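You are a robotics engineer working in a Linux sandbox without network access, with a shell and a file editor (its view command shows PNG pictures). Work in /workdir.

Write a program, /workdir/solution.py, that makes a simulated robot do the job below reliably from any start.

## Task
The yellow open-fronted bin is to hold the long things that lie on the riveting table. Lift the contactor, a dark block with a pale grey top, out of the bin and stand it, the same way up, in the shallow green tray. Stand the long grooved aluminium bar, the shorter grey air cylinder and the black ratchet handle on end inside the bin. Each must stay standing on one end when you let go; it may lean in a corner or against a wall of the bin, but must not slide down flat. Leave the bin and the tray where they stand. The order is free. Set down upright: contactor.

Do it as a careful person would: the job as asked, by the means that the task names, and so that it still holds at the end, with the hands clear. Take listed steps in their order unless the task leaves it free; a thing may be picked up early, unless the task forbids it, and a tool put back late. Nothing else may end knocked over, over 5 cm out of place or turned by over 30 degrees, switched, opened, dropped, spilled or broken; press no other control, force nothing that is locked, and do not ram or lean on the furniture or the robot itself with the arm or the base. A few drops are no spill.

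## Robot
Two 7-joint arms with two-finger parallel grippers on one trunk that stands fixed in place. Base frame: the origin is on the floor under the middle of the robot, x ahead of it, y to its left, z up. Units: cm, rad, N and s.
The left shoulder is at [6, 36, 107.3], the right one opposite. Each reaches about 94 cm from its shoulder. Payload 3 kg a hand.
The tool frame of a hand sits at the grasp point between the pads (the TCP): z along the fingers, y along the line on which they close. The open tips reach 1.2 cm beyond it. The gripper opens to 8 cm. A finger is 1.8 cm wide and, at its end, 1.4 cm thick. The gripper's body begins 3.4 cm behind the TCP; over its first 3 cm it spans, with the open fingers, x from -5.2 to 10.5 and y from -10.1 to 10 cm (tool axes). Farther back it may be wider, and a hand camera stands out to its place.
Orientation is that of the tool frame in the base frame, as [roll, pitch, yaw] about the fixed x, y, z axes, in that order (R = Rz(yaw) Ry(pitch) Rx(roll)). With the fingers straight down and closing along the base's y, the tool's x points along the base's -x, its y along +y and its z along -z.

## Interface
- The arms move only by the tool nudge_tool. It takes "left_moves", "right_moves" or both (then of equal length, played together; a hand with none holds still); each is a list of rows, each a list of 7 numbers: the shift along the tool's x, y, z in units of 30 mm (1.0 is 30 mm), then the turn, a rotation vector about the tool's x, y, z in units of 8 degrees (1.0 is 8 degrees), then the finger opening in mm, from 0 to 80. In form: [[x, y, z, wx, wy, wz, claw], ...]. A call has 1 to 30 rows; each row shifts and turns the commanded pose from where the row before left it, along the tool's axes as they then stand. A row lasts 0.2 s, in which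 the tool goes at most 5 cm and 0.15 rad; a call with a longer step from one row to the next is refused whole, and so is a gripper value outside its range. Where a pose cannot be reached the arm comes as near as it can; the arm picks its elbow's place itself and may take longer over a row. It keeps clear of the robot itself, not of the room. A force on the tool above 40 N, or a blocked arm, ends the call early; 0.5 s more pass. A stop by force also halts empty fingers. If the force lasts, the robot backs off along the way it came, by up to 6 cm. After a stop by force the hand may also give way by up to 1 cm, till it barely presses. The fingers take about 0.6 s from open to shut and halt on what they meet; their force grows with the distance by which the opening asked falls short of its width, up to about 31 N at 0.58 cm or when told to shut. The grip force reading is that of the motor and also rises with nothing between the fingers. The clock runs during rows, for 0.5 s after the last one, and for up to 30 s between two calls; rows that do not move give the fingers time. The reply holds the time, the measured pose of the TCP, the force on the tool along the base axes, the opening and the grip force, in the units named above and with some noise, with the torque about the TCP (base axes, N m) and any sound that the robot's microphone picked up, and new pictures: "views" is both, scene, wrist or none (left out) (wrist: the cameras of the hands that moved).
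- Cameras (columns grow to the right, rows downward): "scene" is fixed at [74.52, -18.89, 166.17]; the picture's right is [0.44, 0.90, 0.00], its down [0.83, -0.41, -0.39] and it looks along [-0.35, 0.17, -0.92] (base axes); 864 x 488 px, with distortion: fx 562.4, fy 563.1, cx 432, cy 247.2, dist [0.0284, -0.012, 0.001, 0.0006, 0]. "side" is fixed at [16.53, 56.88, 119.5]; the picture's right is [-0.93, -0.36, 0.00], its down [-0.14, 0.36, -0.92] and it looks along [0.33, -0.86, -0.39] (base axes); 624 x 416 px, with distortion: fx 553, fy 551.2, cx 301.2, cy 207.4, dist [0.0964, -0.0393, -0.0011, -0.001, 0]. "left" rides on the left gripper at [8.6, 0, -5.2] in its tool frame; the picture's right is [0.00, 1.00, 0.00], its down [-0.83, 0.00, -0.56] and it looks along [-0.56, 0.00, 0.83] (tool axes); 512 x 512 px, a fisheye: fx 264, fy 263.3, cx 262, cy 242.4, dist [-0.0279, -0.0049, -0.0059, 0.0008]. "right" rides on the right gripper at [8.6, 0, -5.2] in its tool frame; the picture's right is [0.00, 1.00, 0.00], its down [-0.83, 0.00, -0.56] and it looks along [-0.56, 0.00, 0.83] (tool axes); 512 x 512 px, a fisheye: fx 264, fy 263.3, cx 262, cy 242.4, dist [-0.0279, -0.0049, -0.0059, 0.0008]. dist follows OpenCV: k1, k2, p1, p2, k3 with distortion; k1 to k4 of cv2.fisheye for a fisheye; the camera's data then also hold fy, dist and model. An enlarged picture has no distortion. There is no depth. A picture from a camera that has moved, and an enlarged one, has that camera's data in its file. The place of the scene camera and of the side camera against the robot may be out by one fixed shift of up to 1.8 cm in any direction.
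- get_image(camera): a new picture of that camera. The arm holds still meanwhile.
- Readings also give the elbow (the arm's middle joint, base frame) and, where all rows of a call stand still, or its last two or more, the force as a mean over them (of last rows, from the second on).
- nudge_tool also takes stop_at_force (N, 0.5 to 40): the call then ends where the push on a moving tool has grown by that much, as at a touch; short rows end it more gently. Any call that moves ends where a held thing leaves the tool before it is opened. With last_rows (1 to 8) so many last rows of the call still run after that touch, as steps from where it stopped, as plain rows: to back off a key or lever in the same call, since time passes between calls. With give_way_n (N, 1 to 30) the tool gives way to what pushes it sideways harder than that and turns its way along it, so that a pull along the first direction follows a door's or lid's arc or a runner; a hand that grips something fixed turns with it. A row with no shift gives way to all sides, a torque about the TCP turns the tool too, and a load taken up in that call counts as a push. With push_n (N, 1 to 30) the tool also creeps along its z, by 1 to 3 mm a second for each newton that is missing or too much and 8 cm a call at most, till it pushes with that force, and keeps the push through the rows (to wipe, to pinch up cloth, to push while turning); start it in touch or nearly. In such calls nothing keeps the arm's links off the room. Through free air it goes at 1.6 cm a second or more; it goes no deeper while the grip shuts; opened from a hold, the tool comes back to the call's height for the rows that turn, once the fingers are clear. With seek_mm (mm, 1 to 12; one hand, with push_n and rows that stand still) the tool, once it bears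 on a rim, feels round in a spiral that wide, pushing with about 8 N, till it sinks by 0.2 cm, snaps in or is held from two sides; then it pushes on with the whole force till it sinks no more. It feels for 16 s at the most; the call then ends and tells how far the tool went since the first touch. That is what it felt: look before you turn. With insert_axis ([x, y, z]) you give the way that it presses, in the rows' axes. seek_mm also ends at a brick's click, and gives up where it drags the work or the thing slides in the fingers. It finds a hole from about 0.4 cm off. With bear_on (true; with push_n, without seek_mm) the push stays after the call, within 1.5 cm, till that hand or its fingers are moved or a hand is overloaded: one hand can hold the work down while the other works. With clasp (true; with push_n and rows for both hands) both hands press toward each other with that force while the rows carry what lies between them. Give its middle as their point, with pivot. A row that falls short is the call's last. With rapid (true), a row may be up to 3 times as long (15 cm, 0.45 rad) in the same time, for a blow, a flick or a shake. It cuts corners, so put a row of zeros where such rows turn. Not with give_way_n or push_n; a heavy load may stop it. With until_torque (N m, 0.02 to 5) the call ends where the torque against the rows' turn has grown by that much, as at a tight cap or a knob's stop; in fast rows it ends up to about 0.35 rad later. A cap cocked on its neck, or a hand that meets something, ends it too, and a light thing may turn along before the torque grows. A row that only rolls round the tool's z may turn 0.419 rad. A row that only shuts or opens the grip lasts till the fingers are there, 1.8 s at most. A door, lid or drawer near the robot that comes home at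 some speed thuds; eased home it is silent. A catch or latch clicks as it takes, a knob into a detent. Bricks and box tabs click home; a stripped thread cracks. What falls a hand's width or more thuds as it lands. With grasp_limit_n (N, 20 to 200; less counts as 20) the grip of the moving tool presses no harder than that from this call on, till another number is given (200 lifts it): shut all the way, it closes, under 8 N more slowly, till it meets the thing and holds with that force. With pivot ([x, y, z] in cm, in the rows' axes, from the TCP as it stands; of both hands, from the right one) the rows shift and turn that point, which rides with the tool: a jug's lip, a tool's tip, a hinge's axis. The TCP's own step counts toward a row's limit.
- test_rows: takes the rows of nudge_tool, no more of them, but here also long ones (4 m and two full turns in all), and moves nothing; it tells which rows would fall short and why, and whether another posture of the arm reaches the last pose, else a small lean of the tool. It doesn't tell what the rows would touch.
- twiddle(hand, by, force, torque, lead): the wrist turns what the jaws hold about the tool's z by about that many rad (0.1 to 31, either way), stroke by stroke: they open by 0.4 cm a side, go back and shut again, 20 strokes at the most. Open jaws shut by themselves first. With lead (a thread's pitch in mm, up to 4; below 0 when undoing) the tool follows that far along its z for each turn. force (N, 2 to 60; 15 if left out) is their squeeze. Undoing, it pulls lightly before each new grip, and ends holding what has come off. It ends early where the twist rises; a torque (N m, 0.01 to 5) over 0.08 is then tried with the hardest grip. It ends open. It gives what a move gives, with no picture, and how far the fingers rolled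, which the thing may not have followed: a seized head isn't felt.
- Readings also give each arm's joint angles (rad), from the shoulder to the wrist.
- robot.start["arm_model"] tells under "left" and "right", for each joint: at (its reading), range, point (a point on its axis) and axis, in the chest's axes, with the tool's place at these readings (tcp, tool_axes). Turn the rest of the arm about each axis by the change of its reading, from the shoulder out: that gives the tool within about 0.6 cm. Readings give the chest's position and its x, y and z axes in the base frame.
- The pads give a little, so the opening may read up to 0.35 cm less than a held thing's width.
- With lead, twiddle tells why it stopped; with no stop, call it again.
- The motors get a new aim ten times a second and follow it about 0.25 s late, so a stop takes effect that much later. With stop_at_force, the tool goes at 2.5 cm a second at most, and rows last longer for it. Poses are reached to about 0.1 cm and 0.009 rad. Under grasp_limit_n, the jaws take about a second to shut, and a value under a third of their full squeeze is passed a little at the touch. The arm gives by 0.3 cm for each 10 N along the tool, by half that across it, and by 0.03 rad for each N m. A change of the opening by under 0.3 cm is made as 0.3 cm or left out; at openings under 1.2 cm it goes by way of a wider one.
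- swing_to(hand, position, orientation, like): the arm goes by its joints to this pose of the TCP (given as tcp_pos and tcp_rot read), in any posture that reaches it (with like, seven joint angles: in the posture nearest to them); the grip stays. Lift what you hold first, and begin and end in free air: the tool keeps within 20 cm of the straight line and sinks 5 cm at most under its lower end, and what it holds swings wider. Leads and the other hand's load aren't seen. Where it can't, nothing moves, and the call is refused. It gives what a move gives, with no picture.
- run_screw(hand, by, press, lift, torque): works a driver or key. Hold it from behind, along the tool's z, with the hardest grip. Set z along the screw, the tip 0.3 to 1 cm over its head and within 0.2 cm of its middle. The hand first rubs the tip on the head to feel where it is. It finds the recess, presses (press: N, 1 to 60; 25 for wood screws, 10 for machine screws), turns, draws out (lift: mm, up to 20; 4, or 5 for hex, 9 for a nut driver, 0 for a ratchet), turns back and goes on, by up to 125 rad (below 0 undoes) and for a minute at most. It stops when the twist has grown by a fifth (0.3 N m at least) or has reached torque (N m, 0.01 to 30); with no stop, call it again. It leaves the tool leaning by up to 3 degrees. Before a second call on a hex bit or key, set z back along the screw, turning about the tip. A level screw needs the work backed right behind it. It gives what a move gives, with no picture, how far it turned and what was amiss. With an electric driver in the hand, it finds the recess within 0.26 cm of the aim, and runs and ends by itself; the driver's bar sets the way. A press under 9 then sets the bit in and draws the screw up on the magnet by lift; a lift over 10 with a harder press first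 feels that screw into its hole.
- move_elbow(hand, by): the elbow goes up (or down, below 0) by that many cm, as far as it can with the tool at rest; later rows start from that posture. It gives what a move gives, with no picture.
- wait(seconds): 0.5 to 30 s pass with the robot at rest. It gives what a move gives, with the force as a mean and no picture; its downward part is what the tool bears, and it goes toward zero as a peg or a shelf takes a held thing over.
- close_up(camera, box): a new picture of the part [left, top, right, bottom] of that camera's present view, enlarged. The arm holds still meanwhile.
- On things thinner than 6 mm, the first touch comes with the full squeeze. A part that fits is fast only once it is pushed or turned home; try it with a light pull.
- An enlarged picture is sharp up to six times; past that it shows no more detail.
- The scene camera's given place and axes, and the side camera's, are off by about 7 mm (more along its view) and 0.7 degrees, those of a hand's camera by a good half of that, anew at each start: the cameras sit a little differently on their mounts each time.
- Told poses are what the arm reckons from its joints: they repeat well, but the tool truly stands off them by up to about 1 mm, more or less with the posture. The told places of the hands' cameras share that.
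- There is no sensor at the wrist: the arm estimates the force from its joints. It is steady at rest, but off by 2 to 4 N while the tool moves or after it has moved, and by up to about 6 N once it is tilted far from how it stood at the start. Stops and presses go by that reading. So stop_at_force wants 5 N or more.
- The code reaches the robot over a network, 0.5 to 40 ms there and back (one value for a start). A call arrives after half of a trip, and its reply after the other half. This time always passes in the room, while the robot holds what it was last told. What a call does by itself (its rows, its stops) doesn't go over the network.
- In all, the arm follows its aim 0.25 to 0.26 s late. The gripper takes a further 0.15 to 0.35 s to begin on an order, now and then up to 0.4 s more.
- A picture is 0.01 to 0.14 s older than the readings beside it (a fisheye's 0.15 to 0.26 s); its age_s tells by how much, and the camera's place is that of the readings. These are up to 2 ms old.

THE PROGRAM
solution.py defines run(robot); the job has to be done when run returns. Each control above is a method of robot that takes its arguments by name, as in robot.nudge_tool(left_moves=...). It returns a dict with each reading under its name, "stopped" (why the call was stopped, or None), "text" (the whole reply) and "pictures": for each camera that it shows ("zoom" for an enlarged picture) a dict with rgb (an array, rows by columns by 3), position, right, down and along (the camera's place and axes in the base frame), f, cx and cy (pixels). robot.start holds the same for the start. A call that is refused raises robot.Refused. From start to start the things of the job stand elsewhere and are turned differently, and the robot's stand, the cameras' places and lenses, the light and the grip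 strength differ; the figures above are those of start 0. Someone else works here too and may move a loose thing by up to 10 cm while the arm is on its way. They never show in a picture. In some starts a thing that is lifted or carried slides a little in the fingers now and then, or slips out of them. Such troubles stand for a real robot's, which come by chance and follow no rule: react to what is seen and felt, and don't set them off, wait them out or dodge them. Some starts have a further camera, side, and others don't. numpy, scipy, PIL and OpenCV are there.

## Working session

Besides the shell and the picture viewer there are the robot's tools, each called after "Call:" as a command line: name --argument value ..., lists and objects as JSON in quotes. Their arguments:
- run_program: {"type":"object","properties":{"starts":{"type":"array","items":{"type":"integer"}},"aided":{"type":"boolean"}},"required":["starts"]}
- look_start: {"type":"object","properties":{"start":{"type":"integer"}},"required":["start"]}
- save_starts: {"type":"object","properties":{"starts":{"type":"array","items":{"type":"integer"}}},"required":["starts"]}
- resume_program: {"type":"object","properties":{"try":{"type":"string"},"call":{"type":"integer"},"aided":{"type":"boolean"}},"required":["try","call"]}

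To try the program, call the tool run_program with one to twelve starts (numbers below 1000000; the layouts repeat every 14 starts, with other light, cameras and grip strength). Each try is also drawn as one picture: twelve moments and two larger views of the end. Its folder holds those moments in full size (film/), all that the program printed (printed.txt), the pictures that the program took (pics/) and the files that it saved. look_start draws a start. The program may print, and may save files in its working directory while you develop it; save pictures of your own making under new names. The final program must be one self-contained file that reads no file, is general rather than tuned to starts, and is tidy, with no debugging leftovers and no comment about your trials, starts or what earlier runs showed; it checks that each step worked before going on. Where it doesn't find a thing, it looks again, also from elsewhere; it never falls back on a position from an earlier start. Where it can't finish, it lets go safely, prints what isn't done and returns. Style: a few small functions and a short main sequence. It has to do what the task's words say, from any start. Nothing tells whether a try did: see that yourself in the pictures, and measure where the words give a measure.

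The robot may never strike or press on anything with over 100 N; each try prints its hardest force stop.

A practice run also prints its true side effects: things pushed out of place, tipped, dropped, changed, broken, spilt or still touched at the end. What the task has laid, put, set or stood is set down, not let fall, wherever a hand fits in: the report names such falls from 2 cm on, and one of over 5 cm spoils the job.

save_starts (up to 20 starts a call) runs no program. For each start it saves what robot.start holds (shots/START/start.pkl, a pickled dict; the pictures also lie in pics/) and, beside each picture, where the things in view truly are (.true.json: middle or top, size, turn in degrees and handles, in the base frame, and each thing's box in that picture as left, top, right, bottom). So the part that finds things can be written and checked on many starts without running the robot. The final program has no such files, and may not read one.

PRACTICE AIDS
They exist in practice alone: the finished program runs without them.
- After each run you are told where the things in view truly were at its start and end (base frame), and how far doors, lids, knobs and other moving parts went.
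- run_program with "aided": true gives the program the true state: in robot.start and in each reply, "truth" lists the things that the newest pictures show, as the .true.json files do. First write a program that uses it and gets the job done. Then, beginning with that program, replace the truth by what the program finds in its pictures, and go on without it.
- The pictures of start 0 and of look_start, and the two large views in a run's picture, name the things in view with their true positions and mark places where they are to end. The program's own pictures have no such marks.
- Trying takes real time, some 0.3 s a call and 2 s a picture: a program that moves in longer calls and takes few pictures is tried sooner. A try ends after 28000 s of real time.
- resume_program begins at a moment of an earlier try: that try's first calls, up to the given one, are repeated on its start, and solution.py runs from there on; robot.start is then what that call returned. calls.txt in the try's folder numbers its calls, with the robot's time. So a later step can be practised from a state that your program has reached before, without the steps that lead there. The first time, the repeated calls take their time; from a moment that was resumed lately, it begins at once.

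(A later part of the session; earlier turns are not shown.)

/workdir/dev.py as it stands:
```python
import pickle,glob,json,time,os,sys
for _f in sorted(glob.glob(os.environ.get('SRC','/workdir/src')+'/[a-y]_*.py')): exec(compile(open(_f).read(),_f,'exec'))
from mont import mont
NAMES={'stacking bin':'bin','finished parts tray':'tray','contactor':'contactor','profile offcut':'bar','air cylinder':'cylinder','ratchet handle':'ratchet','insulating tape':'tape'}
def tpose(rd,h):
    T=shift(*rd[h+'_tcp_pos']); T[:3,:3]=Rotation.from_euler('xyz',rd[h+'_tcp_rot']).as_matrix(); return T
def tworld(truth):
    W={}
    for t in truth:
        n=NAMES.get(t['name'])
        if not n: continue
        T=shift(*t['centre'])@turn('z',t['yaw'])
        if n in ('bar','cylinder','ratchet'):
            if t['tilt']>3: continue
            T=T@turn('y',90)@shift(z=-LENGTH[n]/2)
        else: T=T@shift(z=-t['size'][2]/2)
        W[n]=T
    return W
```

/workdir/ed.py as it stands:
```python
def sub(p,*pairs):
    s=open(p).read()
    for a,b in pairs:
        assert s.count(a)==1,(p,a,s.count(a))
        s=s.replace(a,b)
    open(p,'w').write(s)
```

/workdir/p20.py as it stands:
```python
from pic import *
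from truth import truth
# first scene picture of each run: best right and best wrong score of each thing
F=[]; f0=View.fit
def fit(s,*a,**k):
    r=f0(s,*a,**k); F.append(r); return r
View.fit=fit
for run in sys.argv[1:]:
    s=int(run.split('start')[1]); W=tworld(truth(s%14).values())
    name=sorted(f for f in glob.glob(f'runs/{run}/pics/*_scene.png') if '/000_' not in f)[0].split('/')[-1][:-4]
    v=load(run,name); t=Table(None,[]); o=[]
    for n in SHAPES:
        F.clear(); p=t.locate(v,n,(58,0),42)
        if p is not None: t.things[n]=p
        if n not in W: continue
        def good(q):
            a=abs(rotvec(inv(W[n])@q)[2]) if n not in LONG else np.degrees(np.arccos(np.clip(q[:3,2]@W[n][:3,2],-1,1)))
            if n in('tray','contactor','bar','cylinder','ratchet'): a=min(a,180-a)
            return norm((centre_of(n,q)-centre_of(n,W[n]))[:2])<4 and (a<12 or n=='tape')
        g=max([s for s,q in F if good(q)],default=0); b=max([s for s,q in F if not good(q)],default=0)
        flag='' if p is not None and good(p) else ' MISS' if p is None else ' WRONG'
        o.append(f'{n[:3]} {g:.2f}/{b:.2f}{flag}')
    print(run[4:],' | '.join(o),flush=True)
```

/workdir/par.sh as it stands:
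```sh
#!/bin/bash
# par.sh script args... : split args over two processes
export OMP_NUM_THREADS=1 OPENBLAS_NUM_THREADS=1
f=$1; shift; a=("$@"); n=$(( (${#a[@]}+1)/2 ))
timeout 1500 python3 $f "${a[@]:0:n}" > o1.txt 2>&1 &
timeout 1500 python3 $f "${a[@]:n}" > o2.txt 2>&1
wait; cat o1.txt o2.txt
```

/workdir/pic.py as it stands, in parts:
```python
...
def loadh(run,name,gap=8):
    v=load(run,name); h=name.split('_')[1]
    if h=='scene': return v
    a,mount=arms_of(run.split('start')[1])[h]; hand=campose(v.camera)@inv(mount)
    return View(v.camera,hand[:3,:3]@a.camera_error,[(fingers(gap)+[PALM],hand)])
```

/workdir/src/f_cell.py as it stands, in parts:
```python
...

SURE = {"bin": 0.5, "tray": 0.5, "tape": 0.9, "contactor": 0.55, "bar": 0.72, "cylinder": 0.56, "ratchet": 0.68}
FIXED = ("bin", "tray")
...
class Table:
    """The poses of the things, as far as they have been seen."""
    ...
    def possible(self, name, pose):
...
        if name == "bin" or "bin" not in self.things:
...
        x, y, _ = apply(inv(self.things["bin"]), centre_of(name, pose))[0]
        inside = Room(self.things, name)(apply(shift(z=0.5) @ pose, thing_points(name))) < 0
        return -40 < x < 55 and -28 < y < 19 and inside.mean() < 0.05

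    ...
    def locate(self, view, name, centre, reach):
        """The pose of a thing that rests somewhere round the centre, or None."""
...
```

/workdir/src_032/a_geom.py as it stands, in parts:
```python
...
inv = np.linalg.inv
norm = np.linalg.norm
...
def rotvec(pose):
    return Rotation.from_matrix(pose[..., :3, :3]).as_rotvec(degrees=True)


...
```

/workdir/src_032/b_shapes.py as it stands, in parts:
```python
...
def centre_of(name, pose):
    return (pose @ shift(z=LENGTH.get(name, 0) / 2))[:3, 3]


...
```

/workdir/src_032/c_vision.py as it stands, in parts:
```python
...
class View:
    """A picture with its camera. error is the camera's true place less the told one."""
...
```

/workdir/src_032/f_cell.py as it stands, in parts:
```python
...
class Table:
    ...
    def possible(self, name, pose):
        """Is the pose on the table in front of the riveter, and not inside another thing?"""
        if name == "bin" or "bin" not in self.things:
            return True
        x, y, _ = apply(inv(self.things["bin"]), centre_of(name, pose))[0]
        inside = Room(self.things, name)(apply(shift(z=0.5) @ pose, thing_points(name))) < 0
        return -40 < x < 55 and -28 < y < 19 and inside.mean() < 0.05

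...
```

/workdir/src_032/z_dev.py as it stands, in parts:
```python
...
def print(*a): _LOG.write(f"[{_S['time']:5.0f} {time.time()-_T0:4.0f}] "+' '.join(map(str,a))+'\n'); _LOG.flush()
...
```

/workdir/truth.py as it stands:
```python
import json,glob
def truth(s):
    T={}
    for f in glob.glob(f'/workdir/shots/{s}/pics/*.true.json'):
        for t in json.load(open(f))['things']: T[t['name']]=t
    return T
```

View /workdir/runs/032_start138/film.png

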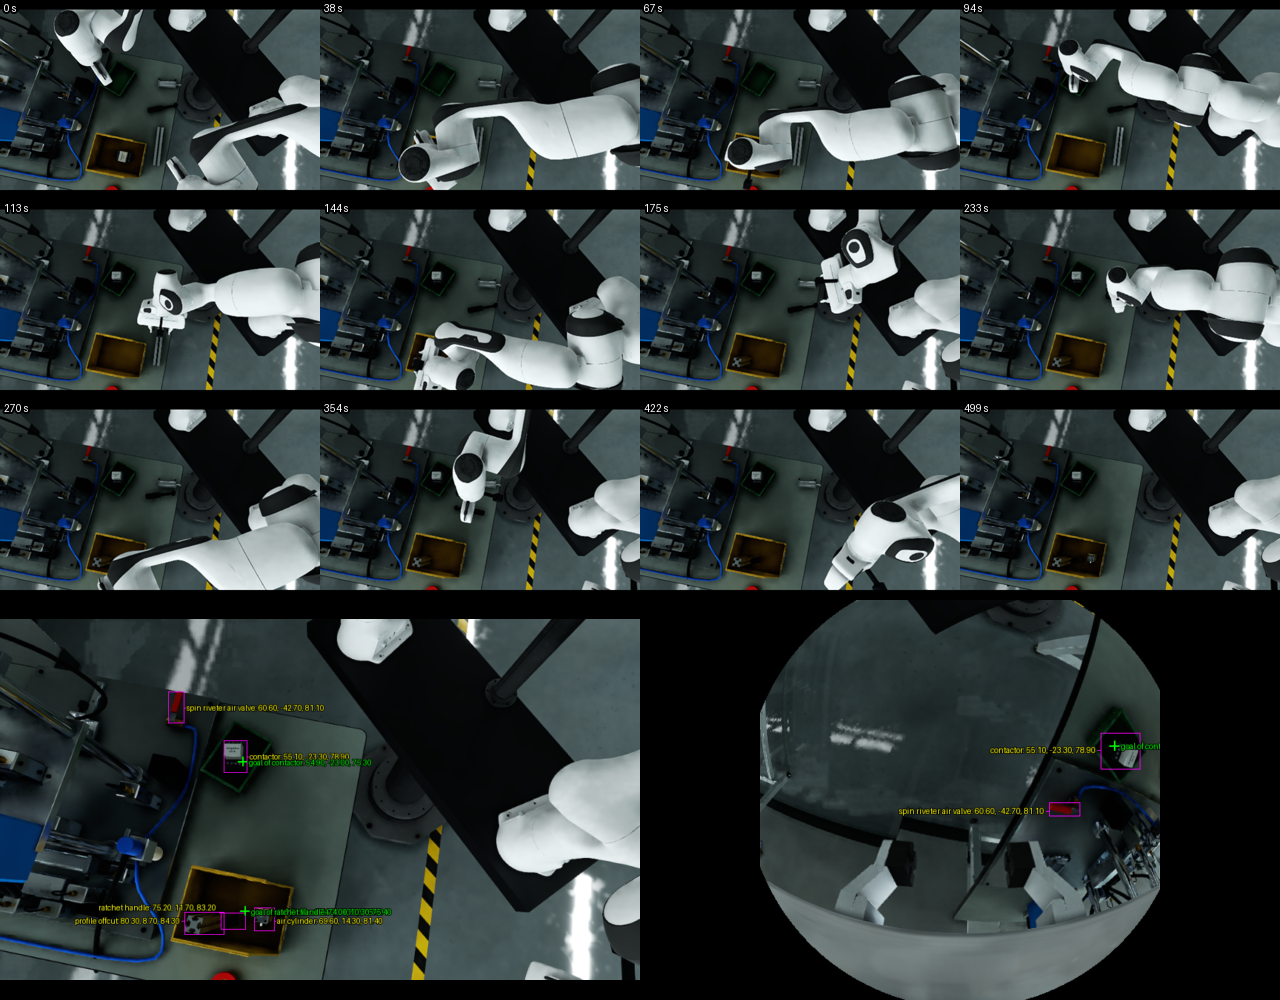

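View /workdir/runs/032_start139/film.png

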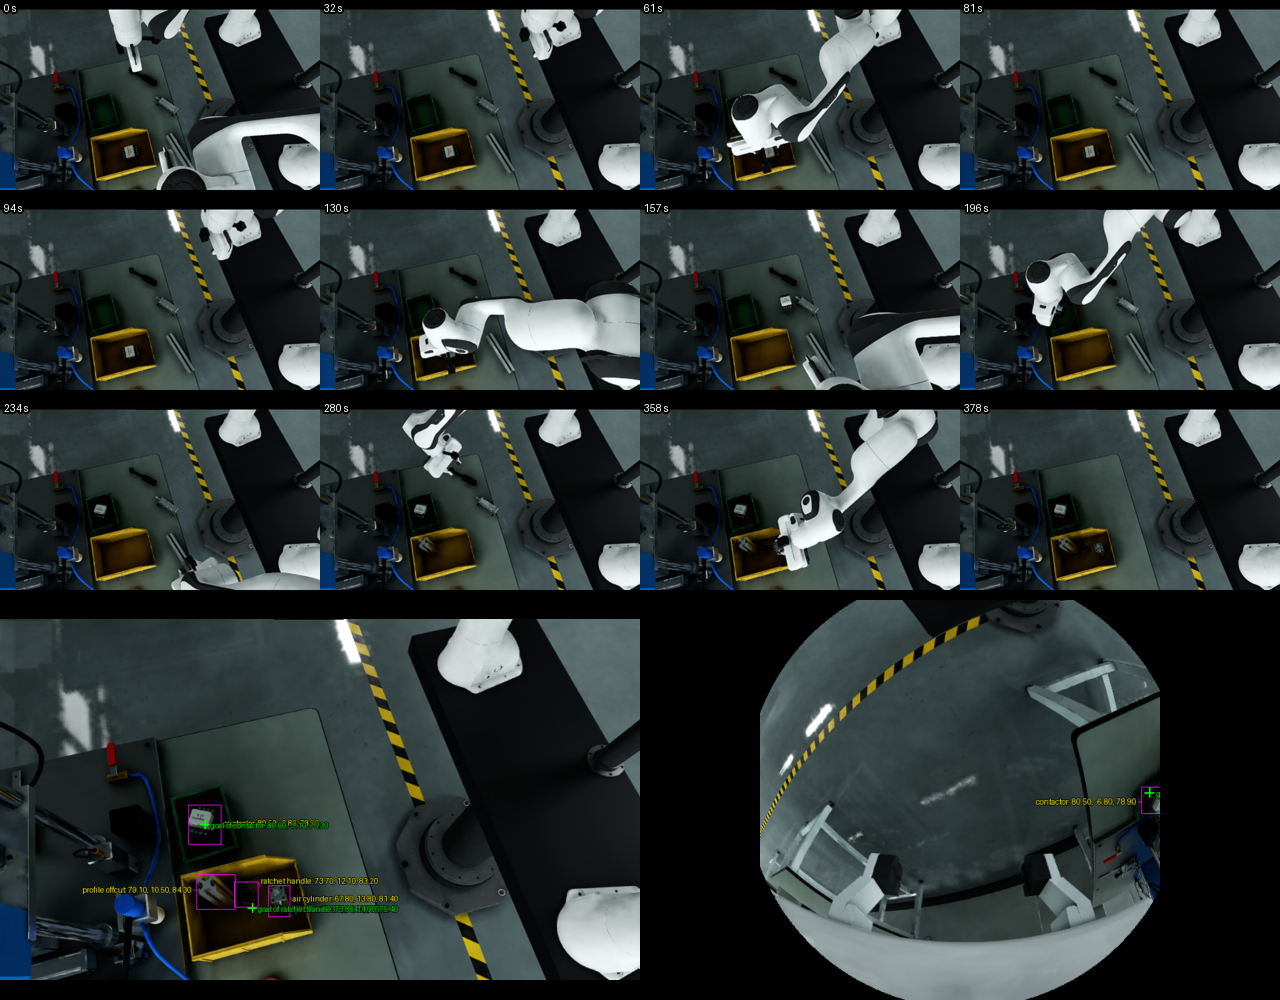

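```bash
cd /workdir && python3 - <<'E'
from ed import sub
sub('src/f_cell.py',
('''        """Is the pose on the table in front of the riveter, and not inside another thing?"""
        if name == "bin" or "bin" not in self.things:
            return True
''','''        """Is the pose on the table in front of the riveter, and not inside another thing? The bin has the riveter
        at its back, so the robot is before its open side."""
        if name == "bin" or "bin" not in self.things:
            return name != "bin" or inv(pose)[1, 3] < 0
'''))
E
grep -n "possible" src/*.py; sed -n 1,24p runs/032_start139/calls.txt | tr '\n' ';'; echo; sed -n 45,125p runs/032_start138/calls.txt | tr '\n' ';'
cat > p21.py <<'E'
from dev import *
from truth import truth
for s in range(14):
    W=tworld(truth(s).values()); print(s,inv(W['bin'])[:2,3].round(0),end=' | ')
E
echo; python3 p21.py
```

```text
src/f_cell.py:50:    def possible(self, name, pose):
src/f_cell.py:79:                           if self.possible(name, pose)]
src/f_cell.py:84:            if score > limit and (guess is guesses[0] or self.possible(name, pose)):
1 2.6 s swing_to;2 4.8 s swing_to;3 4.8 s get_image;4 26.4 s swing_to;5 26.5 s get_image;6 30.4 s swing_to;7 32.1 s swing_to;8 32.1 s get_image;9 36.5 s swing_to;10 39.2 s swing_to;11 39.2 s get_image;12 45.0 s swing_to;13 47.5 s swing_to;14 50.0 s swing_to;15 51.5 s nudge_tool;16 51.5 s get_image;17 60.8 s nudge_tool;18 60.8 s get_image;19 65.0 s nudge_tool;20 65.0 s get_image;21 68.5 s nudge_tool;22 70.4 s nudge_tool;23 70.4 s get_image;24 72.3 s nudge_tool;
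45 112.6 s nudge_tool;46 112.6 s get_image;47 116.7 s nudge_tool;48 116.7 s get_image;49 119.8 s nudge_tool;50 121.6 s nudge_tool;51 121.6 s get_image;52 129.1 s nudge_tool;53 129.9 s nudge_tool;54 129.9 s get_image;55 133.8 s nudge_tool;56 134.5 s nudge_tool;57 134.5 s get_image;58 136.5 s nudge_tool;59 140.6 s nudge_tool;60 141.2 s nudge_tool;61 141.3 s get_image;62 144.0 s nudge_tool;63 146.2 s nudge_tool;64 146.2 s get_image;65 146.9 s nudge_tool;66 151.9 s swing_to;67 153.8 s swing_to;68 155.6 s swing_to;69 157.9 s swing_to;70 159.4 s nudge_tool;71 159.4 s get_image;72 165.3 s nudge_tool;73 165.3 s get_image;74 168.7 s nudge_tool;75 170.4 s nudge_tool;76 175.1 s swing_to;77 176.6 s nudge_tool;78 176.6 s get_image;79 182.7 s nudge_tool;80 182.7 s get_image;81 187.3 s nudge_tool;82 187.3 s get_image;83 190.5 s nudge_tool;84 192.6 s nudge_tool;85 206.4 s swing_to;86 208.1 s swing_to;87 211.0 s swing_to;88 212.9 s nudge_tool;89 212.9 s get_image;90 219.2 s nudge_tool;91 219.2 s get_image;92 224.1 s nudge_tool;93 224.1 s get_image;94 228.2 s nudge_tool;95 229.9 s nudge_tool;96 229.9 s get_image;97 233.3 s nudge_tool;98 234.8 s nudge_tool;99 237.4 s nudge_tool;100 239.6 s swing_to;101 239.6 s get_image;102 248.7 s swing_to;103 248.7 s get_image;104 253.0 s swing_to;105 254.7 s swing_to;106 254.8 s get_image;107 258.4 s swing_to;108 261.3 s swing_to;109 261.3 s get_image;110 265.3 s swing_to;111 265.3 s get_image;112 269.9 s swing_to;113 269.9 s get_image;114 292.4 s swing_to;115 295.0 s swing_to;116 297.5 s swing_to;117 299.5 s swing_to;118 301.5 s swing_to;119 303.3 s nudge_tool;120 303.3 s get_image;121 312.3 s nudge_tool;122 312.3 s get_image;123 319.0 s nudge_tool;124 319.0 s get_image;125 324.8 s nudge_tool;
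0 [ 49. -50.] | 1 [ 63. -45.] | 2 [ 54. -42.] | 3 [-31. -50.] | 4 [ 62. -45.] | 5 [ 57. -45.] | 6 [ 55. -45.] | 7 [ 52. -45.] | 8 [ 65. -50.] | 9 [ 62. -50.] | 10 [ 56. -50.] | 11 [ 42. -50.] | 12 [ 60. -45.] | 13 [ 14. -74.] | 
```

```bash
cd /workdir && cat > p22.py <<'E'
from pic import *
from truth import truth
# bin and tray from the first scene picture and the first two hand overviews
F=[]; f0=View.fit
def fit(s,*a,**k):
    r=f0(s,*a,**k); F.append(r); return r
View.fit=fit
for run in sys.argv[1:]:
    s=int(run.split('start')[1]); W=tworld(truth(s%14).values())
    names=[f.split('/')[-1][:-4] for f in sorted(glob.glob(f'runs/{run}/pics/*.png')) if '/000_' not in f][:3]; o=[]
    for name in names:
        v=loadh(run,name); t=Table(None,[])
        for n in FIXED:
            F.clear(); p=t.locate(v,n,(58,0),42)
            def good(q):
                a=abs(rotvec(inv(W[n])@q)[2]); a=min(a,180-a) if n=='tray' else a
                return norm((centre_of(n,q)-centre_of(n,W[n]))[:2])<4 and a<12
            g=max([s for s,q in F if good(q)],default=0); b=max([s for s,q in F if not good(q)],default=0)
            o.append(f'{n[:3]} {g:.2f}/{b:.2f}'+('' if p is not None and good(p) else ' MISS' if p is None else ' WRONG'))
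        o.append('|')
    print(run[4:],*o,flush=True)
E
ls shots | tr '\n' ' '; time ./par.sh p22.py 032_start147 032_start138 032_start139 026_start133
```

```text
0 1 10 11 12 13 130 133 138 139 14 147 15 16 17 18 19 2 3 4 5 6 7 8 9 start147 bin 0.76/0.38 tra 1.28/0.60 | bin 0.74/0.44 tra 0.83/0.50 | bin 0.97/0.49 tra 0.97/0.55 |
start138 bin 1.07/0.59 tra 1.09/0.64 | bin 0.97/0.27 tra 0.95/0.50 | bin 0.78/0.40 tra 0.93/0.45 |
start139 bin 0.91/0.46 tra 1.22/0.64 | bin 0.94/0.30 tra 0.00/0.56 WRONG | bin 0.00/0.28 MISS tra 0.74/0.45 |
start133 bin 1.06/0.00 tra 1.21/0.71 | bin 0.87/0.00 tra 0.83/0.46 | bin 0.83/0.44 tra 0.87/0.51 |
real	0m30.528s
user	0m57.872s
sys	0m0.372s
```

Call:
save_starts --starts '[102,103,110,111,116,117,119,123,124,142,143,144,145]'

```text
shots/102: start.pkl, pics/000_scene.true.json, pics/000_right.true.json, pics/000_left.true.json, pics/000_side.true.json
shots/103: start.pkl, pics/000_scene.true.json, pics/000_right.true.json, pics/000_left.true.json, pics/000_side.true.json
shots/110: start.pkl, pics/000_scene.true.json, pics/000_right.true.json, pics/000_left.true.json, pics/000_side.true.json
shots/111: start.pkl, pics/000_scene.true.json, pics/000_right.true.json, pics/000_left.true.json, pics/000_side.true.json
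shots/116: start.pkl, pics/000_scene.true.json, pics/000_right.true.json, pics/000_left.true.json, pics/000_side.true.json
shots/117: start.pkl, pics/000_scene.true.json, pics/000_right.true.json, pics/000_left.true.json, pics/000_side.true.json
shots/119: start.pkl, pics/000_scene.true.json, pics/000_right.true.json, pics/000_left.true.json, pics/000_side.true.json
shots/123: start.pkl, pics/000_scene.true.json, pics/000_right.true.json, pics/000_left.true.json, pics/000_side.true.json
shots/124: start.pkl, pics/000_scene.true.json, pics/000_right.true.json, pics/000_left.true.json, pics/000_side.true.json
shots/142: start.pkl, pics/000_scene.true.json, pics/000_right.true.json, pics/000_left.true.json, pics/000_side.true.json
shots/143: start.pkl, pics/000_scene.true.json, pics/000_right.true.json, pics/000_left.true.json, pics/000_side.true.json
shots/144: start.pkl, pics/000_scene.true.json, pics/000_right.true.json, pics/000_left.true.json, pics/000_side.true.json
shots/145: start.pkl, pics/000_scene.true.json, pics/000_right.true.json, pics/000_left.true.json, pics/000_side.true.json
```

```bash
cd /workdir && time ./par.sh p22.py 024_start102 024_start103 024_start110 024_start111 025_start116 025_start117 025_start119 025_start123 026_start124 032_start142 032_start143 032_start144 032_start145
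```

```text
start102 bin 1.00/0.00 tra 1.21/0.61 | bin 0.90/0.32 tra 0.72/0.42 | bin 0.69/0.24 tra 0.85/0.51 |
start103 bin 1.01/0.38 tra 1.10/0.71 | bin 0.83/0.22 tra 0.63/0.42 | bin 0.68/0.36 tra 0.79/0.42 |
start110 bin 1.04/0.35 tra 1.16/0.60 | bin 0.94/0.23 tra 0.95/0.49 | bin 0.72/0.20 tra 0.93/0.45 |
start111 bin 1.08/0.37 tra 1.22/0.64 | bin 0.96/0.29 tra 0.58/0.57 | bin 1.03/0.27 tra 0.51/0.49 |
start116 bin 0.79/0.30 tra 1.21/0.51 | bin 1.07/0.43 tra 0.00/0.41 MISS | bin 0.90/0.17 tra 0.00/0.44 MISS |
start117 bin 1.04/0.57 tra 1.08/0.63 | bin 0.88/0.27 tra 0.66/0.43 | bin 0.74/0.41 tra 0.76/0.38 |
start119 bin 0.99/0.00 tra 1.17/0.54 | bin 0.80/0.28 tra 0.84/0.49 | bin 0.80/0.45 tra 0.86/0.48 |
start123 bin 0.79/0.44 tra 1.38/0.62 | bin 1.00/0.25 tra 0.86/0.47 | bin 1.03/0.46 tra 0.70/0.53 |
start124 bin 1.07/0.00 tra 1.05/0.52 | bin 0.98/0.25 tra 0.87/0.40 | bin 0.82/0.35 tra 0.86/0.39 |
start142 bin 1.05/0.64 tra 1.15/0.71 | bin 1.03/0.19 tra 0.80/0.49 | bin 0.00/0.11 MISS tra 0.88/0.49 |
start143 bin 1.03/0.53 tra 1.11/0.62 | bin 1.00/0.41 tra 0.00/0.53 WRONG | bin 0.99/0.27 tra 0.00/0.40 MISS |
start144 bin 0.97/0.57 tra 1.06/0.53 | bin 1.03/0.53 tra 0.74/0.42 | bin 0.77/0.26 tra 0.83/0.52 |
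start145 bin 1.17/0.69 tra 0.96/0.61 | bin 0.88/0.30 tra 0.66/0.45 | bin 0.74/0.35 tra 0.77/0.40 |
real	1m41.680s
user	3m7.368s
sys	0m0.773s
```

```bash
cd /workdir && python3 - <<'E'
from ed import sub
sub('src/f_cell.py',('SURE = {"bin": 0.5, "tray": 0.5,','SURE = {"bin": 0.6, "tray": 0.6,'))
E
awk 'length>120 {print FILENAME": "FNR}' src/[a-y]*.py; python3 p20.py 032_start147; ./build.sh; cp solution.py cand_033.py; rm -rf src_033; cp -r src src_033
```

```text
start147 bin 0.76/0.38 | tra 1.28/0.56 | tap 0.00/0.00 MISS | con 1.22/0.75 | bar 1.22/0.00 | cyl 0.89/0.56 | rat 1.31/0.00
1188 solution.py
```

Call:
run_program --starts '[148,149,150,151,152,153,154,155,156,157,158,159]' --aided false

```text
start 148: the program ran to its end; ended at 259 s after 118 calls; force stops 0; side effects: none; picture: runs/035_start148/film.png
truly, at the start (base frame, cm): contactor middle [79.6, 11.7, 79.0], turned -135.0 degrees; done tray top [63.3, -20.7, 75.3], turned 70.0 degrees; air cylinder middle [40.8, -16.6, 76.3], turned -17.0 degrees; bin top [81.0, 10.3, 75.4], turned -135.0 degrees; profile offcut middle [67.2, 21.3, 76.5], turned -135.0 degrees; ratchet handle middle [64.5, 2.7, 76.1], turned -117.0 degrees; spin riveter air valve middle [67.6, -42.7, 81.1], turned to 0.0 degrees (shut 0.0, open 90.0); finished parts tray middle [63.3, -20.7, 76.8], turned 70.0 degrees; stacking bin middle [81.0, 10.3, 81.2], turned -135.0 degrees; spin riveter peening head middle [93.3, -49.5, 98.9], slid to 0.0 (shut 0.0, open 6.0); insulating tape middle [93.1, 22.3, 75.9], turned -135.0 degrees
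truly, at the end (base frame, cm): contactor middle [63.4, -20.6, 78.9], turned 160.0 degrees; done tray top [63.3, -20.7, 75.3], turned 70.0 degrees; air cylinder middle [76.9, 14.7, 81.4], turned -136.0 degrees; bin top [81.2, 10.4, 75.4], turned -136.0 degrees; profile offcut middle [82.9, 4.4, 84.3], turned -142.0 degrees; ratchet handle middle [80.0, 9.2, 83.2], turned -143.0 degrees; spin riveter air valve middle [67.6, -42.7, 81.1], turned to 0.0 degrees (shut 0.0, open 90.0)
truly, parts that move: spin riveter air valve turns from 0 (shut) to 90 (open) degrees: 0 at the start, 0 to 0 on the way, 0 at the end; spin riveter peening head slides from 0 (shut) to 60 (open) mm: 0 at the start, 0 to 0 on the way, 0 at the end; spin riveter loading slide slides from 0 (shut) to 140 (open) mm: 0 at the start, 0 to 0 on the way, 0 at the end

start 149: the program ran to its end; ended at 290 s after 123 calls; force stops 0; side effects: none; picture: runs/035_start149/film.png
truly, at the start (base frame, cm): contactor middle [77.5, 9.6, 79.0], turned -135.0 degrees; done tray top [61.0, -23.2, 75.3], turned 55.0 degrees; air cylinder middle [43.6, -20.2, 76.3], turned 22.0 degrees; profile offcut middle [67.3, 21.4, 76.5], turned -140.0 degrees; ratchet handle middle [57.6, -1.2, 76.1], turned -105.0 degrees; finished parts tray middle [61.0, -23.2, 76.8], turned 55.0 degrees; spin riveter air valve middle [67.6, -42.7, 81.1], turned to 0.0 degrees (shut 0.0, open 90.0); stacking bin middle [78.9, 8.2, 81.2], turned -135.0 degrees; insulating tape middle [90.9, 20.2, 75.9], turned -135.0 degrees; spin riveter peening head middle [93.3, -49.5, 98.9], slid to 0.0 (shut 0.0, open 6.0)
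truly, at the end (base frame, cm): contactor middle [60.9, -23.0, 78.9], turned 176.0 degrees; done tray top [61.0, -23.2, 75.3], turned 55.0 degrees; air cylinder middle [74.8, 12.2, 81.4], turned -135.0 degrees; bin top [78.9, 8.2, 75.4], turned -135.0 degrees; profile offcut middle [85.4, 6.8, 84.3], turned 57.0 degrees; ratchet handle middle [77.6, 6.9, 83.2], turned 57.0 degrees; spin riveter air valve middle [67.6, -42.7, 81.1], turned to 0.0 degrees (shut 0.0, open 90.0)
truly, parts that move: spin riveter air valve turns from 0 (shut) to 90 (open) degrees: 0 at the start, 0 to 0 on the way, 0 at the end; spin riveter peening head slides from 0 (shut) to 60 (open) mm: 0 at the start, 0 to 0 on the way, 0 at the end; spin riveter loading slide slides from 0 (shut) to 140 (open) mm: 0 at the start, 0 to 0 on the way, 0 at the end
Starting the step again: the cylinder slipped out

start 150: the program ran to its end; ended at 488 s after 198 calls; force stops 0; side effects: none; picture: runs/035_start150/film.png
truly, at the start (base frame, cm): contactor middle [73.5, 5.7, 79.0], turned -135.0 degrees; done tray top [61.1, -21.4, 75.3], turned -158.0 degrees; air cylinder middle [48.1, -17.4, 76.3], turned 33.0 degrees; profile offcut middle [77.7, 27.4, 76.5], turned 139.0 degrees; ratchet handle middle [52.8, -4.5, 76.1], turned 47.0 degrees; finished parts tray middle [61.1, -21.4, 76.8], turned -158.0 degrees; spin riveter air valve middle [71.2, -39.1, 81.1], turned to 0.0 degrees (shut 0.0, open 90.0); stacking bin middle [75.0, 4.2, 81.2], turned -135.0 degrees; insulating tape middle [87.0, 16.3, 75.9], turned -135.0 degrees
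truly, at the end (base frame, cm): contactor middle [61.6, -21.4, 78.9], turned 172.0 degrees; done tray top [61.1, -21.4, 75.3], turned -158.0 degrees; air cylinder middle [70.8, 8.3, 81.4], turned -138.0 degrees; bin top [75.0, 4.2, 75.4], turned -135.0 degrees; profile offcut middle [81.0, 2.6, 84.3], turned 50.0 degrees; ratchet handle middle [76.3, 5.2, 83.2], turned 50.0 degrees
truly, parts that move: spin riveter air valve turns from 0 (shut) to 90 (open) degrees: 0 at the start, 0 to 0 on the way, 0 at the end; spin riveter loading slide slides from 0 (shut) to 140 (open) mm: 0 at the start, 0 to 0 on the way, 0 at the end; spin riveter peening head slides from 0 (shut) to 60 (open) mm: 0 at the start, 0 to 0 on the way, 0 at the end
Starting the step again: the contactor has to be taken another way
Starting the step again: the fingers hold the cylinder in the wrong place
Starting the step again: the cylinder has to be taken another way

start 151: the program ran to its end; ended at 314 s after 106 calls; force stops 0; side effects: none; picture: runs/035_start151/film.png
truly, at the start (base frame, cm): contactor middle [63.6, -4.2, 79.0], turned -135.0 degrees; done tray top [55.8, -32.0, 75.3], turned 43.0 degrees; air cylinder middle [35.6, -24.2, 76.3], turned -45.0 degrees; profile offcut middle [46.5, -5.3, 76.5], turned 150.0 degrees; ratchet handle middle [36.9, -14.3, 76.1], turned 109.0 degrees; stacking bin middle [65.1, -5.6, 81.2], turned -135.0 degrees; insulating tape middle [77.1, 6.4, 75.9], turned -135.0 degrees; finished parts tray middle [55.8, -32.0, 76.8], turned 43.0 degrees; spin riveter air valve middle [64.1, -46.2, 81.1], turned to 0.0 degrees (shut 0.0, open 90.0); spin riveter peening head middle [89.8, -53.0, 98.9], slid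 to 0.0 (shut 0.0, open 6.0)
truly, at the end (base frame, cm): contactor middle [56.0, -32.8, 78.9], turned -47.0 degrees; done tray top [55.8, -32.0, 75.3], turned 43.0 degrees; air cylinder middle [54.5, -8.1, 76.3], turned -41.0 degrees; bin top [65.4, -5.8, 75.4], turned -134.0 degrees; profile offcut middle [67.1, -12.1, 84.3], turned -76.0 degrees; ratchet handle middle [66.3, -4.6, 83.2], turned -76.0 degrees; spin riveter air valve middle [64.1, -46.2, 81.1], turned to 0.0 degrees (shut 0.0, open 90.0); finished parts tray middle [55.8, -32.0, 76.8], turned 43.0 degrees
truly, parts that move: spin riveter air valve turns from 0 (shut) to 90 (open) degrees: 0 at the start, 0 to 0 on the way, 0 at the end; spin riveter peening head slides from 0 (shut) to 60 (open) mm: 0 at the start, 0 to 0 on the way, 0 at the end; spin riveter loading slide slides from 0 (shut) to 140 (open) mm: 0 at the start, 0 to 0 on the way, 0 at the end
Starting the step again: the cylinder slipped out
Not done: the cylinder is not seen standing in its place

start 152: the program ran to its end; ended at 302 s after 137 calls; force stops 0; side effects: none; picture: runs/035_start152/film.png
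truly, at the start (base frame, cm): contactor middle [72.5, 11.8, 79.0], turned -135.0 degrees; done tray top [54.9, -23.0, 75.3], turned 26.0 degrees; air cylinder middle [34.5, -6.1, 76.3], turned 143.0 degrees; bin top [74.0, 10.3, 75.4], turned -135.0 degrees; profile offcut middle [56.7, 16.7, 76.5], turned -130.0 degrees; ratchet handle middle [44.4, 2.2, 76.1], turned 157.0 degrees; finished parts tray middle [54.9, -23.0, 76.8], turned 26.0 degrees; stacking bin middle [74.0, 10.3, 81.2], turned -135.0 degrees; insulating tape middle [86.0, 22.4, 75.9], turned -135.0 degrees; spin riveter air valve middle [60.6, -42.7, 81.1], turned to 0.0 degrees (shut 0.0, open 90.0)
truly, at the end (base frame, cm): contactor middle [55.1, -23.3, 78.9], turned 116.0 degrees; done tray top [54.9, -23.0, 75.3], turned 26.0 degrees; air cylinder middle [69.5, 14.2, 81.4], turned -136.0 degrees; bin top [74.0, 10.3, 75.4], turned -135.0 degrees; profile offcut middle [79.8, 8.3, 84.3], turned 51.0 degrees; ratchet handle middle [75.1, 11.1, 83.2], turned 51.0 degrees; spin riveter air valve middle [60.6, -42.7, 81.1], turned to 0.0 degrees (shut 0.0, open 90.0)
truly, parts that move: spin riveter air valve turns from 0 (shut) to 90 (open) degrees: 0 at the start, 0 to 0 on the way, 0 at the end; spin riveter loading slide slides from 0 (shut) to 140 (open) mm: 0 at the start, 0 to 0 on the way, 0 at the end; spin riveter peening head slides from 0 (shut) to 60 (open) mm: 0 at the start, 0 to 0 on the way, 0 at the end
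Starting the step again: the ratchet has to be taken another way

start 153: the program ran to its end; ended at 297 s after 144 calls; force stops 0; side effects: none; picture: runs/035_start153/film.png
truly, at the start (base frame, cm): contactor middle [71.8, 14.0, 79.0], turned -90.0 degrees; done tray top [80.6, -7.1, 75.3], turned 94.0 degrees; air cylinder middle [51.8, -3.9, 76.3], turned -51.0 degrees; profile offcut middle [51.9, 18.9, 76.5], turned -73.0 degrees; ratchet handle middle [59.0, -20.9, 76.1], turned -46.0 degrees; insulating tape middle [73.8, 31.0, 75.9], turned -90.0 degrees; finished parts tray middle [80.6, -7.1, 76.8], turned 94.0 degrees; stacking bin middle [73.8, 14.0, 81.2], turned -90.0 degrees; spin riveter air valve middle [98.0, -27.4, 81.1], turned to 0.0 degrees (shut 0.0, open 90.0)
truly, at the end (base frame, cm): contactor middle [80.7, -7.1, 78.9], turned -177.0 degrees; done tray top [80.6, -7.1, 75.3], turned 94.0 degrees; air cylinder middle [67.9, 13.8, 81.4], turned -90.0 degrees; bin top [73.8, 14.0, 75.4], turned -90.0 degrees; profile offcut middle [79.4, 10.8, 84.3], turned 86.0 degrees; ratchet handle middle [74.0, 12.0, 83.2], turned -94.0 degrees
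truly, parts that move: spin riveter air valve turns from 0 (shut) to 90 (open) degrees: 0 at the start, 0 to 0 on the way, 0 at the end; spin riveter loading slide slides from 0 (shut) to 140 (open) mm: 0 at the start, 0 to 0 on the way, 0 at the end

start 154: the program ran to its end; ended at 614 s after 256 calls; force stops 0; side effects: none; picture: runs/035_start154/film.png
truly, at the start (base frame, cm): contactor middle [68.4, 0.5, 79.0], turned -135.0 degrees; done tray top [57.3, -26.3, 75.3], turned -63.0 degrees; air cylinder middle [37.8, -17.1, 76.3], turned 151.0 degrees; profile offcut middle [56.0, 10.1, 76.5], turned -135.0 degrees; ratchet handle middle [41.1, -10.7, 76.1], turned -49.0 degrees; finished parts tray middle [57.3, -26.3, 76.8], turned -63.0 degrees; insulating tape middle [81.8, 11.1, 75.9], turned -135.0 degrees; stacking bin middle [69.8, -0.9, 81.2], turned -135.0 degrees; spin riveter air valve middle [64.1, -46.2, 81.1], turned to 0.0 degrees (shut 0.0, open 90.0); spin riveter peening head middle [89.8, -53.0, 98.9], slid to 0.0 (shut 0.0, open 6.0)
truly, at the end (base frame, cm): contactor middle [57.1, -26.2, 78.9], turned 117.0 degrees; done tray top [57.3, -26.3, 75.3], turned -63.0 degrees; air cylinder middle [66.1, 3.3, 81.4], turned -135.0 degrees; bin top [69.8, -0.9, 75.4], turned -135.0 degrees; profile offcut middle [71.5, -7.1, 84.3], turned -138.0 degrees; ratchet handle middle [68.6, -2.3, 83.2], turned -138.0 degrees; spin riveter air valve middle [64.1, -46.2, 81.1], turned to 0.0 degrees (shut 0.0, open 90.0)
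truly, parts that move: spin riveter air valve turns from 0 (shut) to 90 (open) degrees: 0 at the start, 0 to 0 on the way, 0 at the end; spin riveter peening head slides from 0 (shut) to 60 (open) mm: 0 at the start, 0 to 0 on the way, 0 at the end; spin riveter loading slide slides from 0 (shut) to 140 (open) mm: 0 at the start, 0 to 0 on the way, 0 at the end
Starting the step again: the contactor slipped out
Starting the step again: the contactor slipped out
Starting the step again: the cylinder slipped out

start 155: the program ran to its end; ended at 374 s after 170 calls; force stops 0; side effects: none; picture: runs/035_start155/film.png
truly, at the start (base frame, cm): contactor middle [75.0, 14.2, 79.0], turned -135.0 degrees; done tray top [62.1, -10.6, 75.3], turned -143.0 degrees; air cylinder middle [38.1, -6.3, 76.3], turned -115.0 degrees; bin top [76.4, 12.8, 75.4], turned -135.0 degrees; profile offcut middle [60.6, 22.3, 76.5], turned -125.0 degrees; ratchet handle middle [50.5, 2.1, 76.1], turned -47.0 degrees; finished parts tray middle [62.1, -10.6, 76.8], turned -143.0 degrees; spin riveter air valve middle [64.1, -39.1, 81.1], turned to 0.0 degrees (shut 0.0, open 90.0); stacking bin middle [76.4, 12.8, 81.2], turned -135.0 degrees; insulating tape middle [88.5, 24.8, 75.9], turned -135.0 degrees
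truly, at the end (base frame, cm): contactor middle [61.8, -10.8, 78.9], turned -143.0 degrees; done tray top [62.1, -10.6, 75.3], turned -143.0 degrees; air cylinder middle [72.1, 17.0, 81.4], turned -135.0 degrees; bin top [76.4, 12.8, 75.4], turned -135.0 degrees; profile offcut middle [77.6, 6.9, 84.3], turned -144.0 degrees; ratchet handle middle [75.0, 11.6, 83.2], turned -144.0 degrees; spin riveter air valve middle [64.1, -39.1, 81.1], turned to 0.0 degrees (shut 0.0, open 90.0)
truly, parts that move: spin riveter air valve turns from 0 (shut) to 90 (open) degrees: 0 at the start, 0 to 0 on the way, 0 at the end
Starting the step again: the bar slipped out

start 156: the program ran to its end; ended at 37 s after 7 calls; force stops 0; side effects: none; picture: runs/035_start156/film.png
truly, at the start (base frame, cm): contactor middle [66.3, 10.1, 79.0], turned -135.0 degrees; done tray top [60.5, -15.1, 75.3], turned 34.0 degrees; air cylinder middle [41.8, -18.9, 76.3], turned 117.0 degrees; bin top [67.7, 8.6, 75.4], turned -135.0 degrees; profile offcut middle [53.9, 19.6, 76.5], turned -135.0 degrees; ratchet handle middle [36.6, -0.5, 76.1], turned 32.0 degrees; spin riveter air valve middle [60.6, -42.7, 81.1], turned to 0.0 degrees (shut 0.0, open 90.0); finished parts tray middle [60.5, -15.1, 76.8], turned 34.0 degrees; spin riveter peening head middle [86.3, -49.5, 98.9], slid to 0.0 (shut 0.0, open 6.0); spin riveter loading slide middle [85.1, -50.6, 79.7], slid to 0.0 (shut 0.0, open 14.0); stacking bin middle [67.7, 8.6, 81.2], turned -135.0 degrees; insulating tape middle [79.8, 20.7, 75.9], turned -135.0 degrees
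truly, at the end (base frame, cm): contactor middle [66.3, 10.1, 79.0], turned -135.0 degrees; done tray top [60.5, -15.1, 75.3], turned 34.0 degrees; air cylinder middle [41.8, -18.9, 76.3], turned 117.0 degrees; bin top [67.7, 8.6, 75.4], turned -135.0 degrees; profile offcut middle [53.9, 19.6, 76.5], turned -135.0 degrees; ratchet handle middle [36.6, -0.5, 76.1], turned 32.0 degrees; stacking bin middle [67.7, 8.6, 81.2], turned -135.0 degrees; finished parts tray middle [60.5, -15.1, 76.8], turned 34.0 degrees; insulating tape middle [79.8, 20.7, 75.9], turned -135.0 degrees
truly, parts that move: spin riveter air valve turns from 0 (shut) to 90 (open) degrees: 0 at the start, 0 to 0 on the way, 0 at the end; spin riveter peening head slides from 0 (shut) to 60 (open) mm: 0 at the start, 0 to 0 on the way, 0 at the end; spin riveter loading slide slides from 0 (shut) to 140 (open) mm: 0 at the start, 0 to 0 on the way, 0 at the end
ay for the arm
Starting the step again: there is no free way for the arm
Starting the step again: there is no free way for the arm
Starting the step again: there is no free way for the arm
Starting the step again: there is no free way for the arm
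Starting the step again: there is no free way for the arm
Starting the step again: there is no free way for the arm
Starting the step again: there is no free way for the arm
Starting the step again: there is no free way for the arm
Starting the step again: there is no free way for the arm
Starting the step again: there is no free way for the arm
Starting the step again: there is no free way for the arm
Starting the step again: there is no free way for the arm
Starting the step again: there is no free way for the arm
Starting the step again: there is no free way for the arm
Starting the step again: there is no free way for the arm
Starting the step again: there is no free way for the arm
Starting the step again: there is no free way for the arm
Starting the step again: there is no free way for the arm
Starting the step again: there is no free way for the arm
Starting the step again: there is no free way for the arm
Starting the step again: there is no free way for the arm
Starting the step again: there is no free way for the arm
Starting the step again: there is no free way for the arm
Starting the step again: there is no free way for the arm
Starting the step again: there is no free way for the arm
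Starting the step again: there is no free way for the arm
Starting the step again: there is no free way for the arm
Starting the step again: there is no free way for the arm
Starting the step again: there is no free way for the arm
Starting the step again: there is no free way for the arm
Starting the step again: there is no free way for the arm
Starting the step again: there is no free way for the arm
Starting the step again: there is no free way for the arm
Starting the step again: there is no free way for the arm
Starting the step again: there is no free way for the arm
Starting the step again: there is no free way for the arm
Starting the step again: there is no free way for the arm
Starting the step again: there is no free way for the arm
Starting the step again: there is no free way for the arm
Not done: the contactor is not seen standing in its place
Not done: the bar is not seen standing in its place
Not done: the ratchet is not seen standing in its place
Not done: the cylinder is not seen standing in its place

start 157: the program ran to its end; ended at 303 s after 131 calls; force stops 0; side effects: none; picture: runs/035_start157/film.png
truly, at the start (base frame, cm): contactor middle [56.1, 11.8, 79.0], turned -45.0 degrees; done tray top [76.4, 6.4, 75.3], turned -140.0 degrees; air cylinder middle [78.1, -17.8, 76.3], turned 44.0 degrees; bin top [57.5, 13.2, 75.4], turned -45.0 degrees; profile offcut middle [43.4, 4.4, 76.5], turned 146.0 degrees; ratchet handle middle [67.6, -11.8, 76.1], turned -127.0 degrees; stacking bin middle [57.5, 13.2, 81.2], turned -45.0 degrees; insulating tape middle [45.5, 25.2, 75.9], turned -45.0 degrees; finished parts tray middle [76.4, 6.4, 76.8], turned -140.0 degrees
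truly, at the end (base frame, cm): contactor middle [76.1, 6.7, 78.9], turned -80.0 degrees; done tray top [76.4, 6.4, 75.3], turned -140.0 degrees; air cylinder middle [53.6, 9.0, 81.4], turned -45.0 degrees; bin top [57.5, 13.2, 75.4], turned -45.0 degrees; profile offcut middle [59.0, 19.4, 84.3], turned 140.0 degrees; ratchet handle middle [56.2, 14.5, 83.2], turned 140.0 degrees; insulating tape middle [45.5, 25.2, 75.9], turned -45.0 degrees
truly, parts that move: spin riveter air valve turns from 0 (shut) to 90 (open) degrees: 0 at the start, 0 to 0 on the way, 0 at the end; spin riveter loading slide slides from 0 (shut) to 140 (open) mm: 0 at the start, 0 to 0 on the way, 0 at the end; spin riveter peening head slides from 0 (shut) to 60 (open) mm: 0 at the start, 0 to 0 on the way, 0 at the end

start 158: the program ran to its end; ended at 318 s after 137 calls; force stops 0; side effects: none; picture: runs/035_start158/film.png
truly, at the start (base frame, cm): contactor middle [74.3, 13.5, 79.0], turned -135.0 degrees; done tray top [61.2, -13.9, 75.3], turned -115.0 degrees; air cylinder middle [40.8, -9.0, 76.3], turned 130.0 degrees; bin top [75.7, 12.1, 75.4], turned -135.0 degrees; profile offcut middle [59.5, 8.3, 76.5], turned 130.0 degrees; ratchet handle middle [47.4, 5.7, 76.1], turned 0.0 degrees; finished parts tray middle [61.2, -13.9, 76.8], turned -115.0 degrees; spin riveter air valve middle [64.1, -39.1, 81.1], turned to 0.0 degrees (shut 0.0, open 90.0); stacking bin middle [75.7, 12.1, 81.2], turned -135.0 degrees; insulating tape middle [87.7, 24.1, 75.9], turned -135.0 degrees
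truly, at the end (base frame, cm): contactor middle [61.3, -13.9, 78.9], turned -175.0 degrees; done tray top [61.2, -13.9, 75.3], turned -115.0 degrees; air cylinder middle [71.7, 15.8, 81.4], turned -136.0 degrees; bin top [75.7, 12.1, 75.4], turned -135.0 degrees; profile offcut middle [77.1, 5.5, 84.3], turned -139.0 degrees; ratchet handle middle [74.2, 11.1, 83.2], turned -139.0 degrees; spin riveter air valve middle [64.1, -39.1, 81.1], turned to 0.0 degrees (shut 0.0, open 90.0)
truly, parts that move: spin riveter air valve turns from 0 (shut) to 90 (open) degrees: 0 at the start, 0 to 0 on the way, 0 at the end; spin riveter loading slide slides from 0 (shut) to 140 (open) mm: 0 at the start, 0 to 0 on the way, 0 at the end; spin riveter peening head slides from 0 (shut) to 60 (open) mm: 0 at the start, 0 to 0 on the way, 0 at the end

start 159: the program ran to its end; ended at 338 s after 152 calls; force stops 0; side effects: none; picture: runs/035_start159/film.png
truly, at the start (base frame, cm): contactor middle [70.8, 10.0, 79.0], turned -135.0 degrees; done tray top [68.6, -13.0, 75.3], turned -136.0 degrees; air cylinder middle [40.5, -19.1, 76.3], turned 145.0 degrees; profile offcut middle [53.4, 16.5, 76.5], turned -137.0 degrees; ratchet handle middle [49.6, -1.9, 76.1], turned -96.0 degrees; stacking bin middle [72.2, 8.6, 81.2], turned -135.0 degrees; spin riveter air valve middle [60.6, -42.7, 81.1], turned to 0.0 degrees (shut 0.0, open 90.0); finished parts tray middle [68.6, -13.0, 76.8], turned -136.0 degrees; insulating tape middle [84.2, 20.6, 75.9], turned -135.0 degrees
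truly, at the end (base frame, cm): contactor middle [66.7, -14.7, 78.9], turned 134.0 degrees; done tray top [68.6, -13.0, 75.3], turned -136.0 degrees; air cylinder middle [68.3, 13.1, 81.4], turned -45.0 degrees; bin top [72.2, 8.6, 75.4], turned -135.0 degrees; profile offcut middle [78.2, 7.0, 84.3], turned 61.0 degrees; ratchet handle middle [70.9, 7.2, 83.2], turned 62.0 degrees; spin riveter air valve middle [60.6, -42.7, 81.1], turned to 0.0 degrees (shut 0.0, open 90.0)
truly, parts that move: spin riveter air valve turns from 0 (shut) to 90 (open) degrees: 0 at the start, 0 to 0 on the way, 0 at the end; spin riveter loading slide slides from 0 (shut) to 140 (open) mm: 0 at the start, 0 to 0 on the way, 0 at the end; spin riveter peening head slides from 0 (shut) to 60 (open) mm: 0 at the start, 0 to 0 on the way, 0 at the end
Starting the step again: the cylinder slipped out
```

```bash
cd /workdir; cat runs/035_start156/calls.txt; ls runs/035_start156/pics | grep png | tr '\n' ' '; echo; tail -22 runs/035_start151/calls.txt | tr '\n' ';'; ls runs/035_start151/pics | grep png | tail -12 | tr '\n' ' '
```

```text
1 2.6 s swing_to
2 4.1 s swing_to
3 4.2 s get_image
4 33.2 s swing_to
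5 35.7 s swing_to
6 37.0 s nudge_tool
7 37.0 s get_image
000_left.png 000_right.png 000_scene.png 000_side.png 003_scene.png 008_right.png 
85 254.8 s nudge_tool;86 259.0 s swing_to;87 260.5 s nudge_tool;88 260.5 s get_image;89 265.1 s nudge_tool;90 265.1 s get_image;91 271.1 s nudge_tool;92 271.1 s get_image;93 276.3 s nudge_tool;94 278.0 s nudge_tool;95 278.0 s get_image;96 286.1 s nudge_tool;97 286.8 s nudge_tool;98 288.6 s nudge_tool;99 290.1 s nudge_tool;100 292.2 s swing_to;101 294.4 s swing_to;102 294.4 s get_image;103 307.2 s swing_to;104 307.2 s get_image;105 313.8 s swing_to;106 313.9 s get_image;090_right.png 093_right.png 096_right.png 101_right.png 104_right.png 108_right.png 111_right.png 113_right.png 116_right.png 124_scene.png 126_right.png 129_scene.png 
```

Call:
save_starts --starts '[151,156,154,150,148]'

```text
shots/151: start.pkl, pics/000_scene.true.json, pics/000_right.true.json, pics/000_left.true.json, pics/000_side.true.json
shots/156: start.pkl, pics/000_scene.true.json, pics/000_right.true.json, pics/000_left.true.json, pics/000_side.true.json
shots/154: start.pkl, pics/000_scene.true.json, pics/000_right.true.json, pics/000_left.true.json, pics/000_side.true.json
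shots/150: start.pkl, pics/000_scene.true.json, pics/000_right.true.json, pics/000_left.true.json, pics/000_side.true.json
shots/148: start.pkl, pics/000_scene.true.json, pics/000_right.true.json, pics/000_left.true.json, pics/000_side.true.json
```

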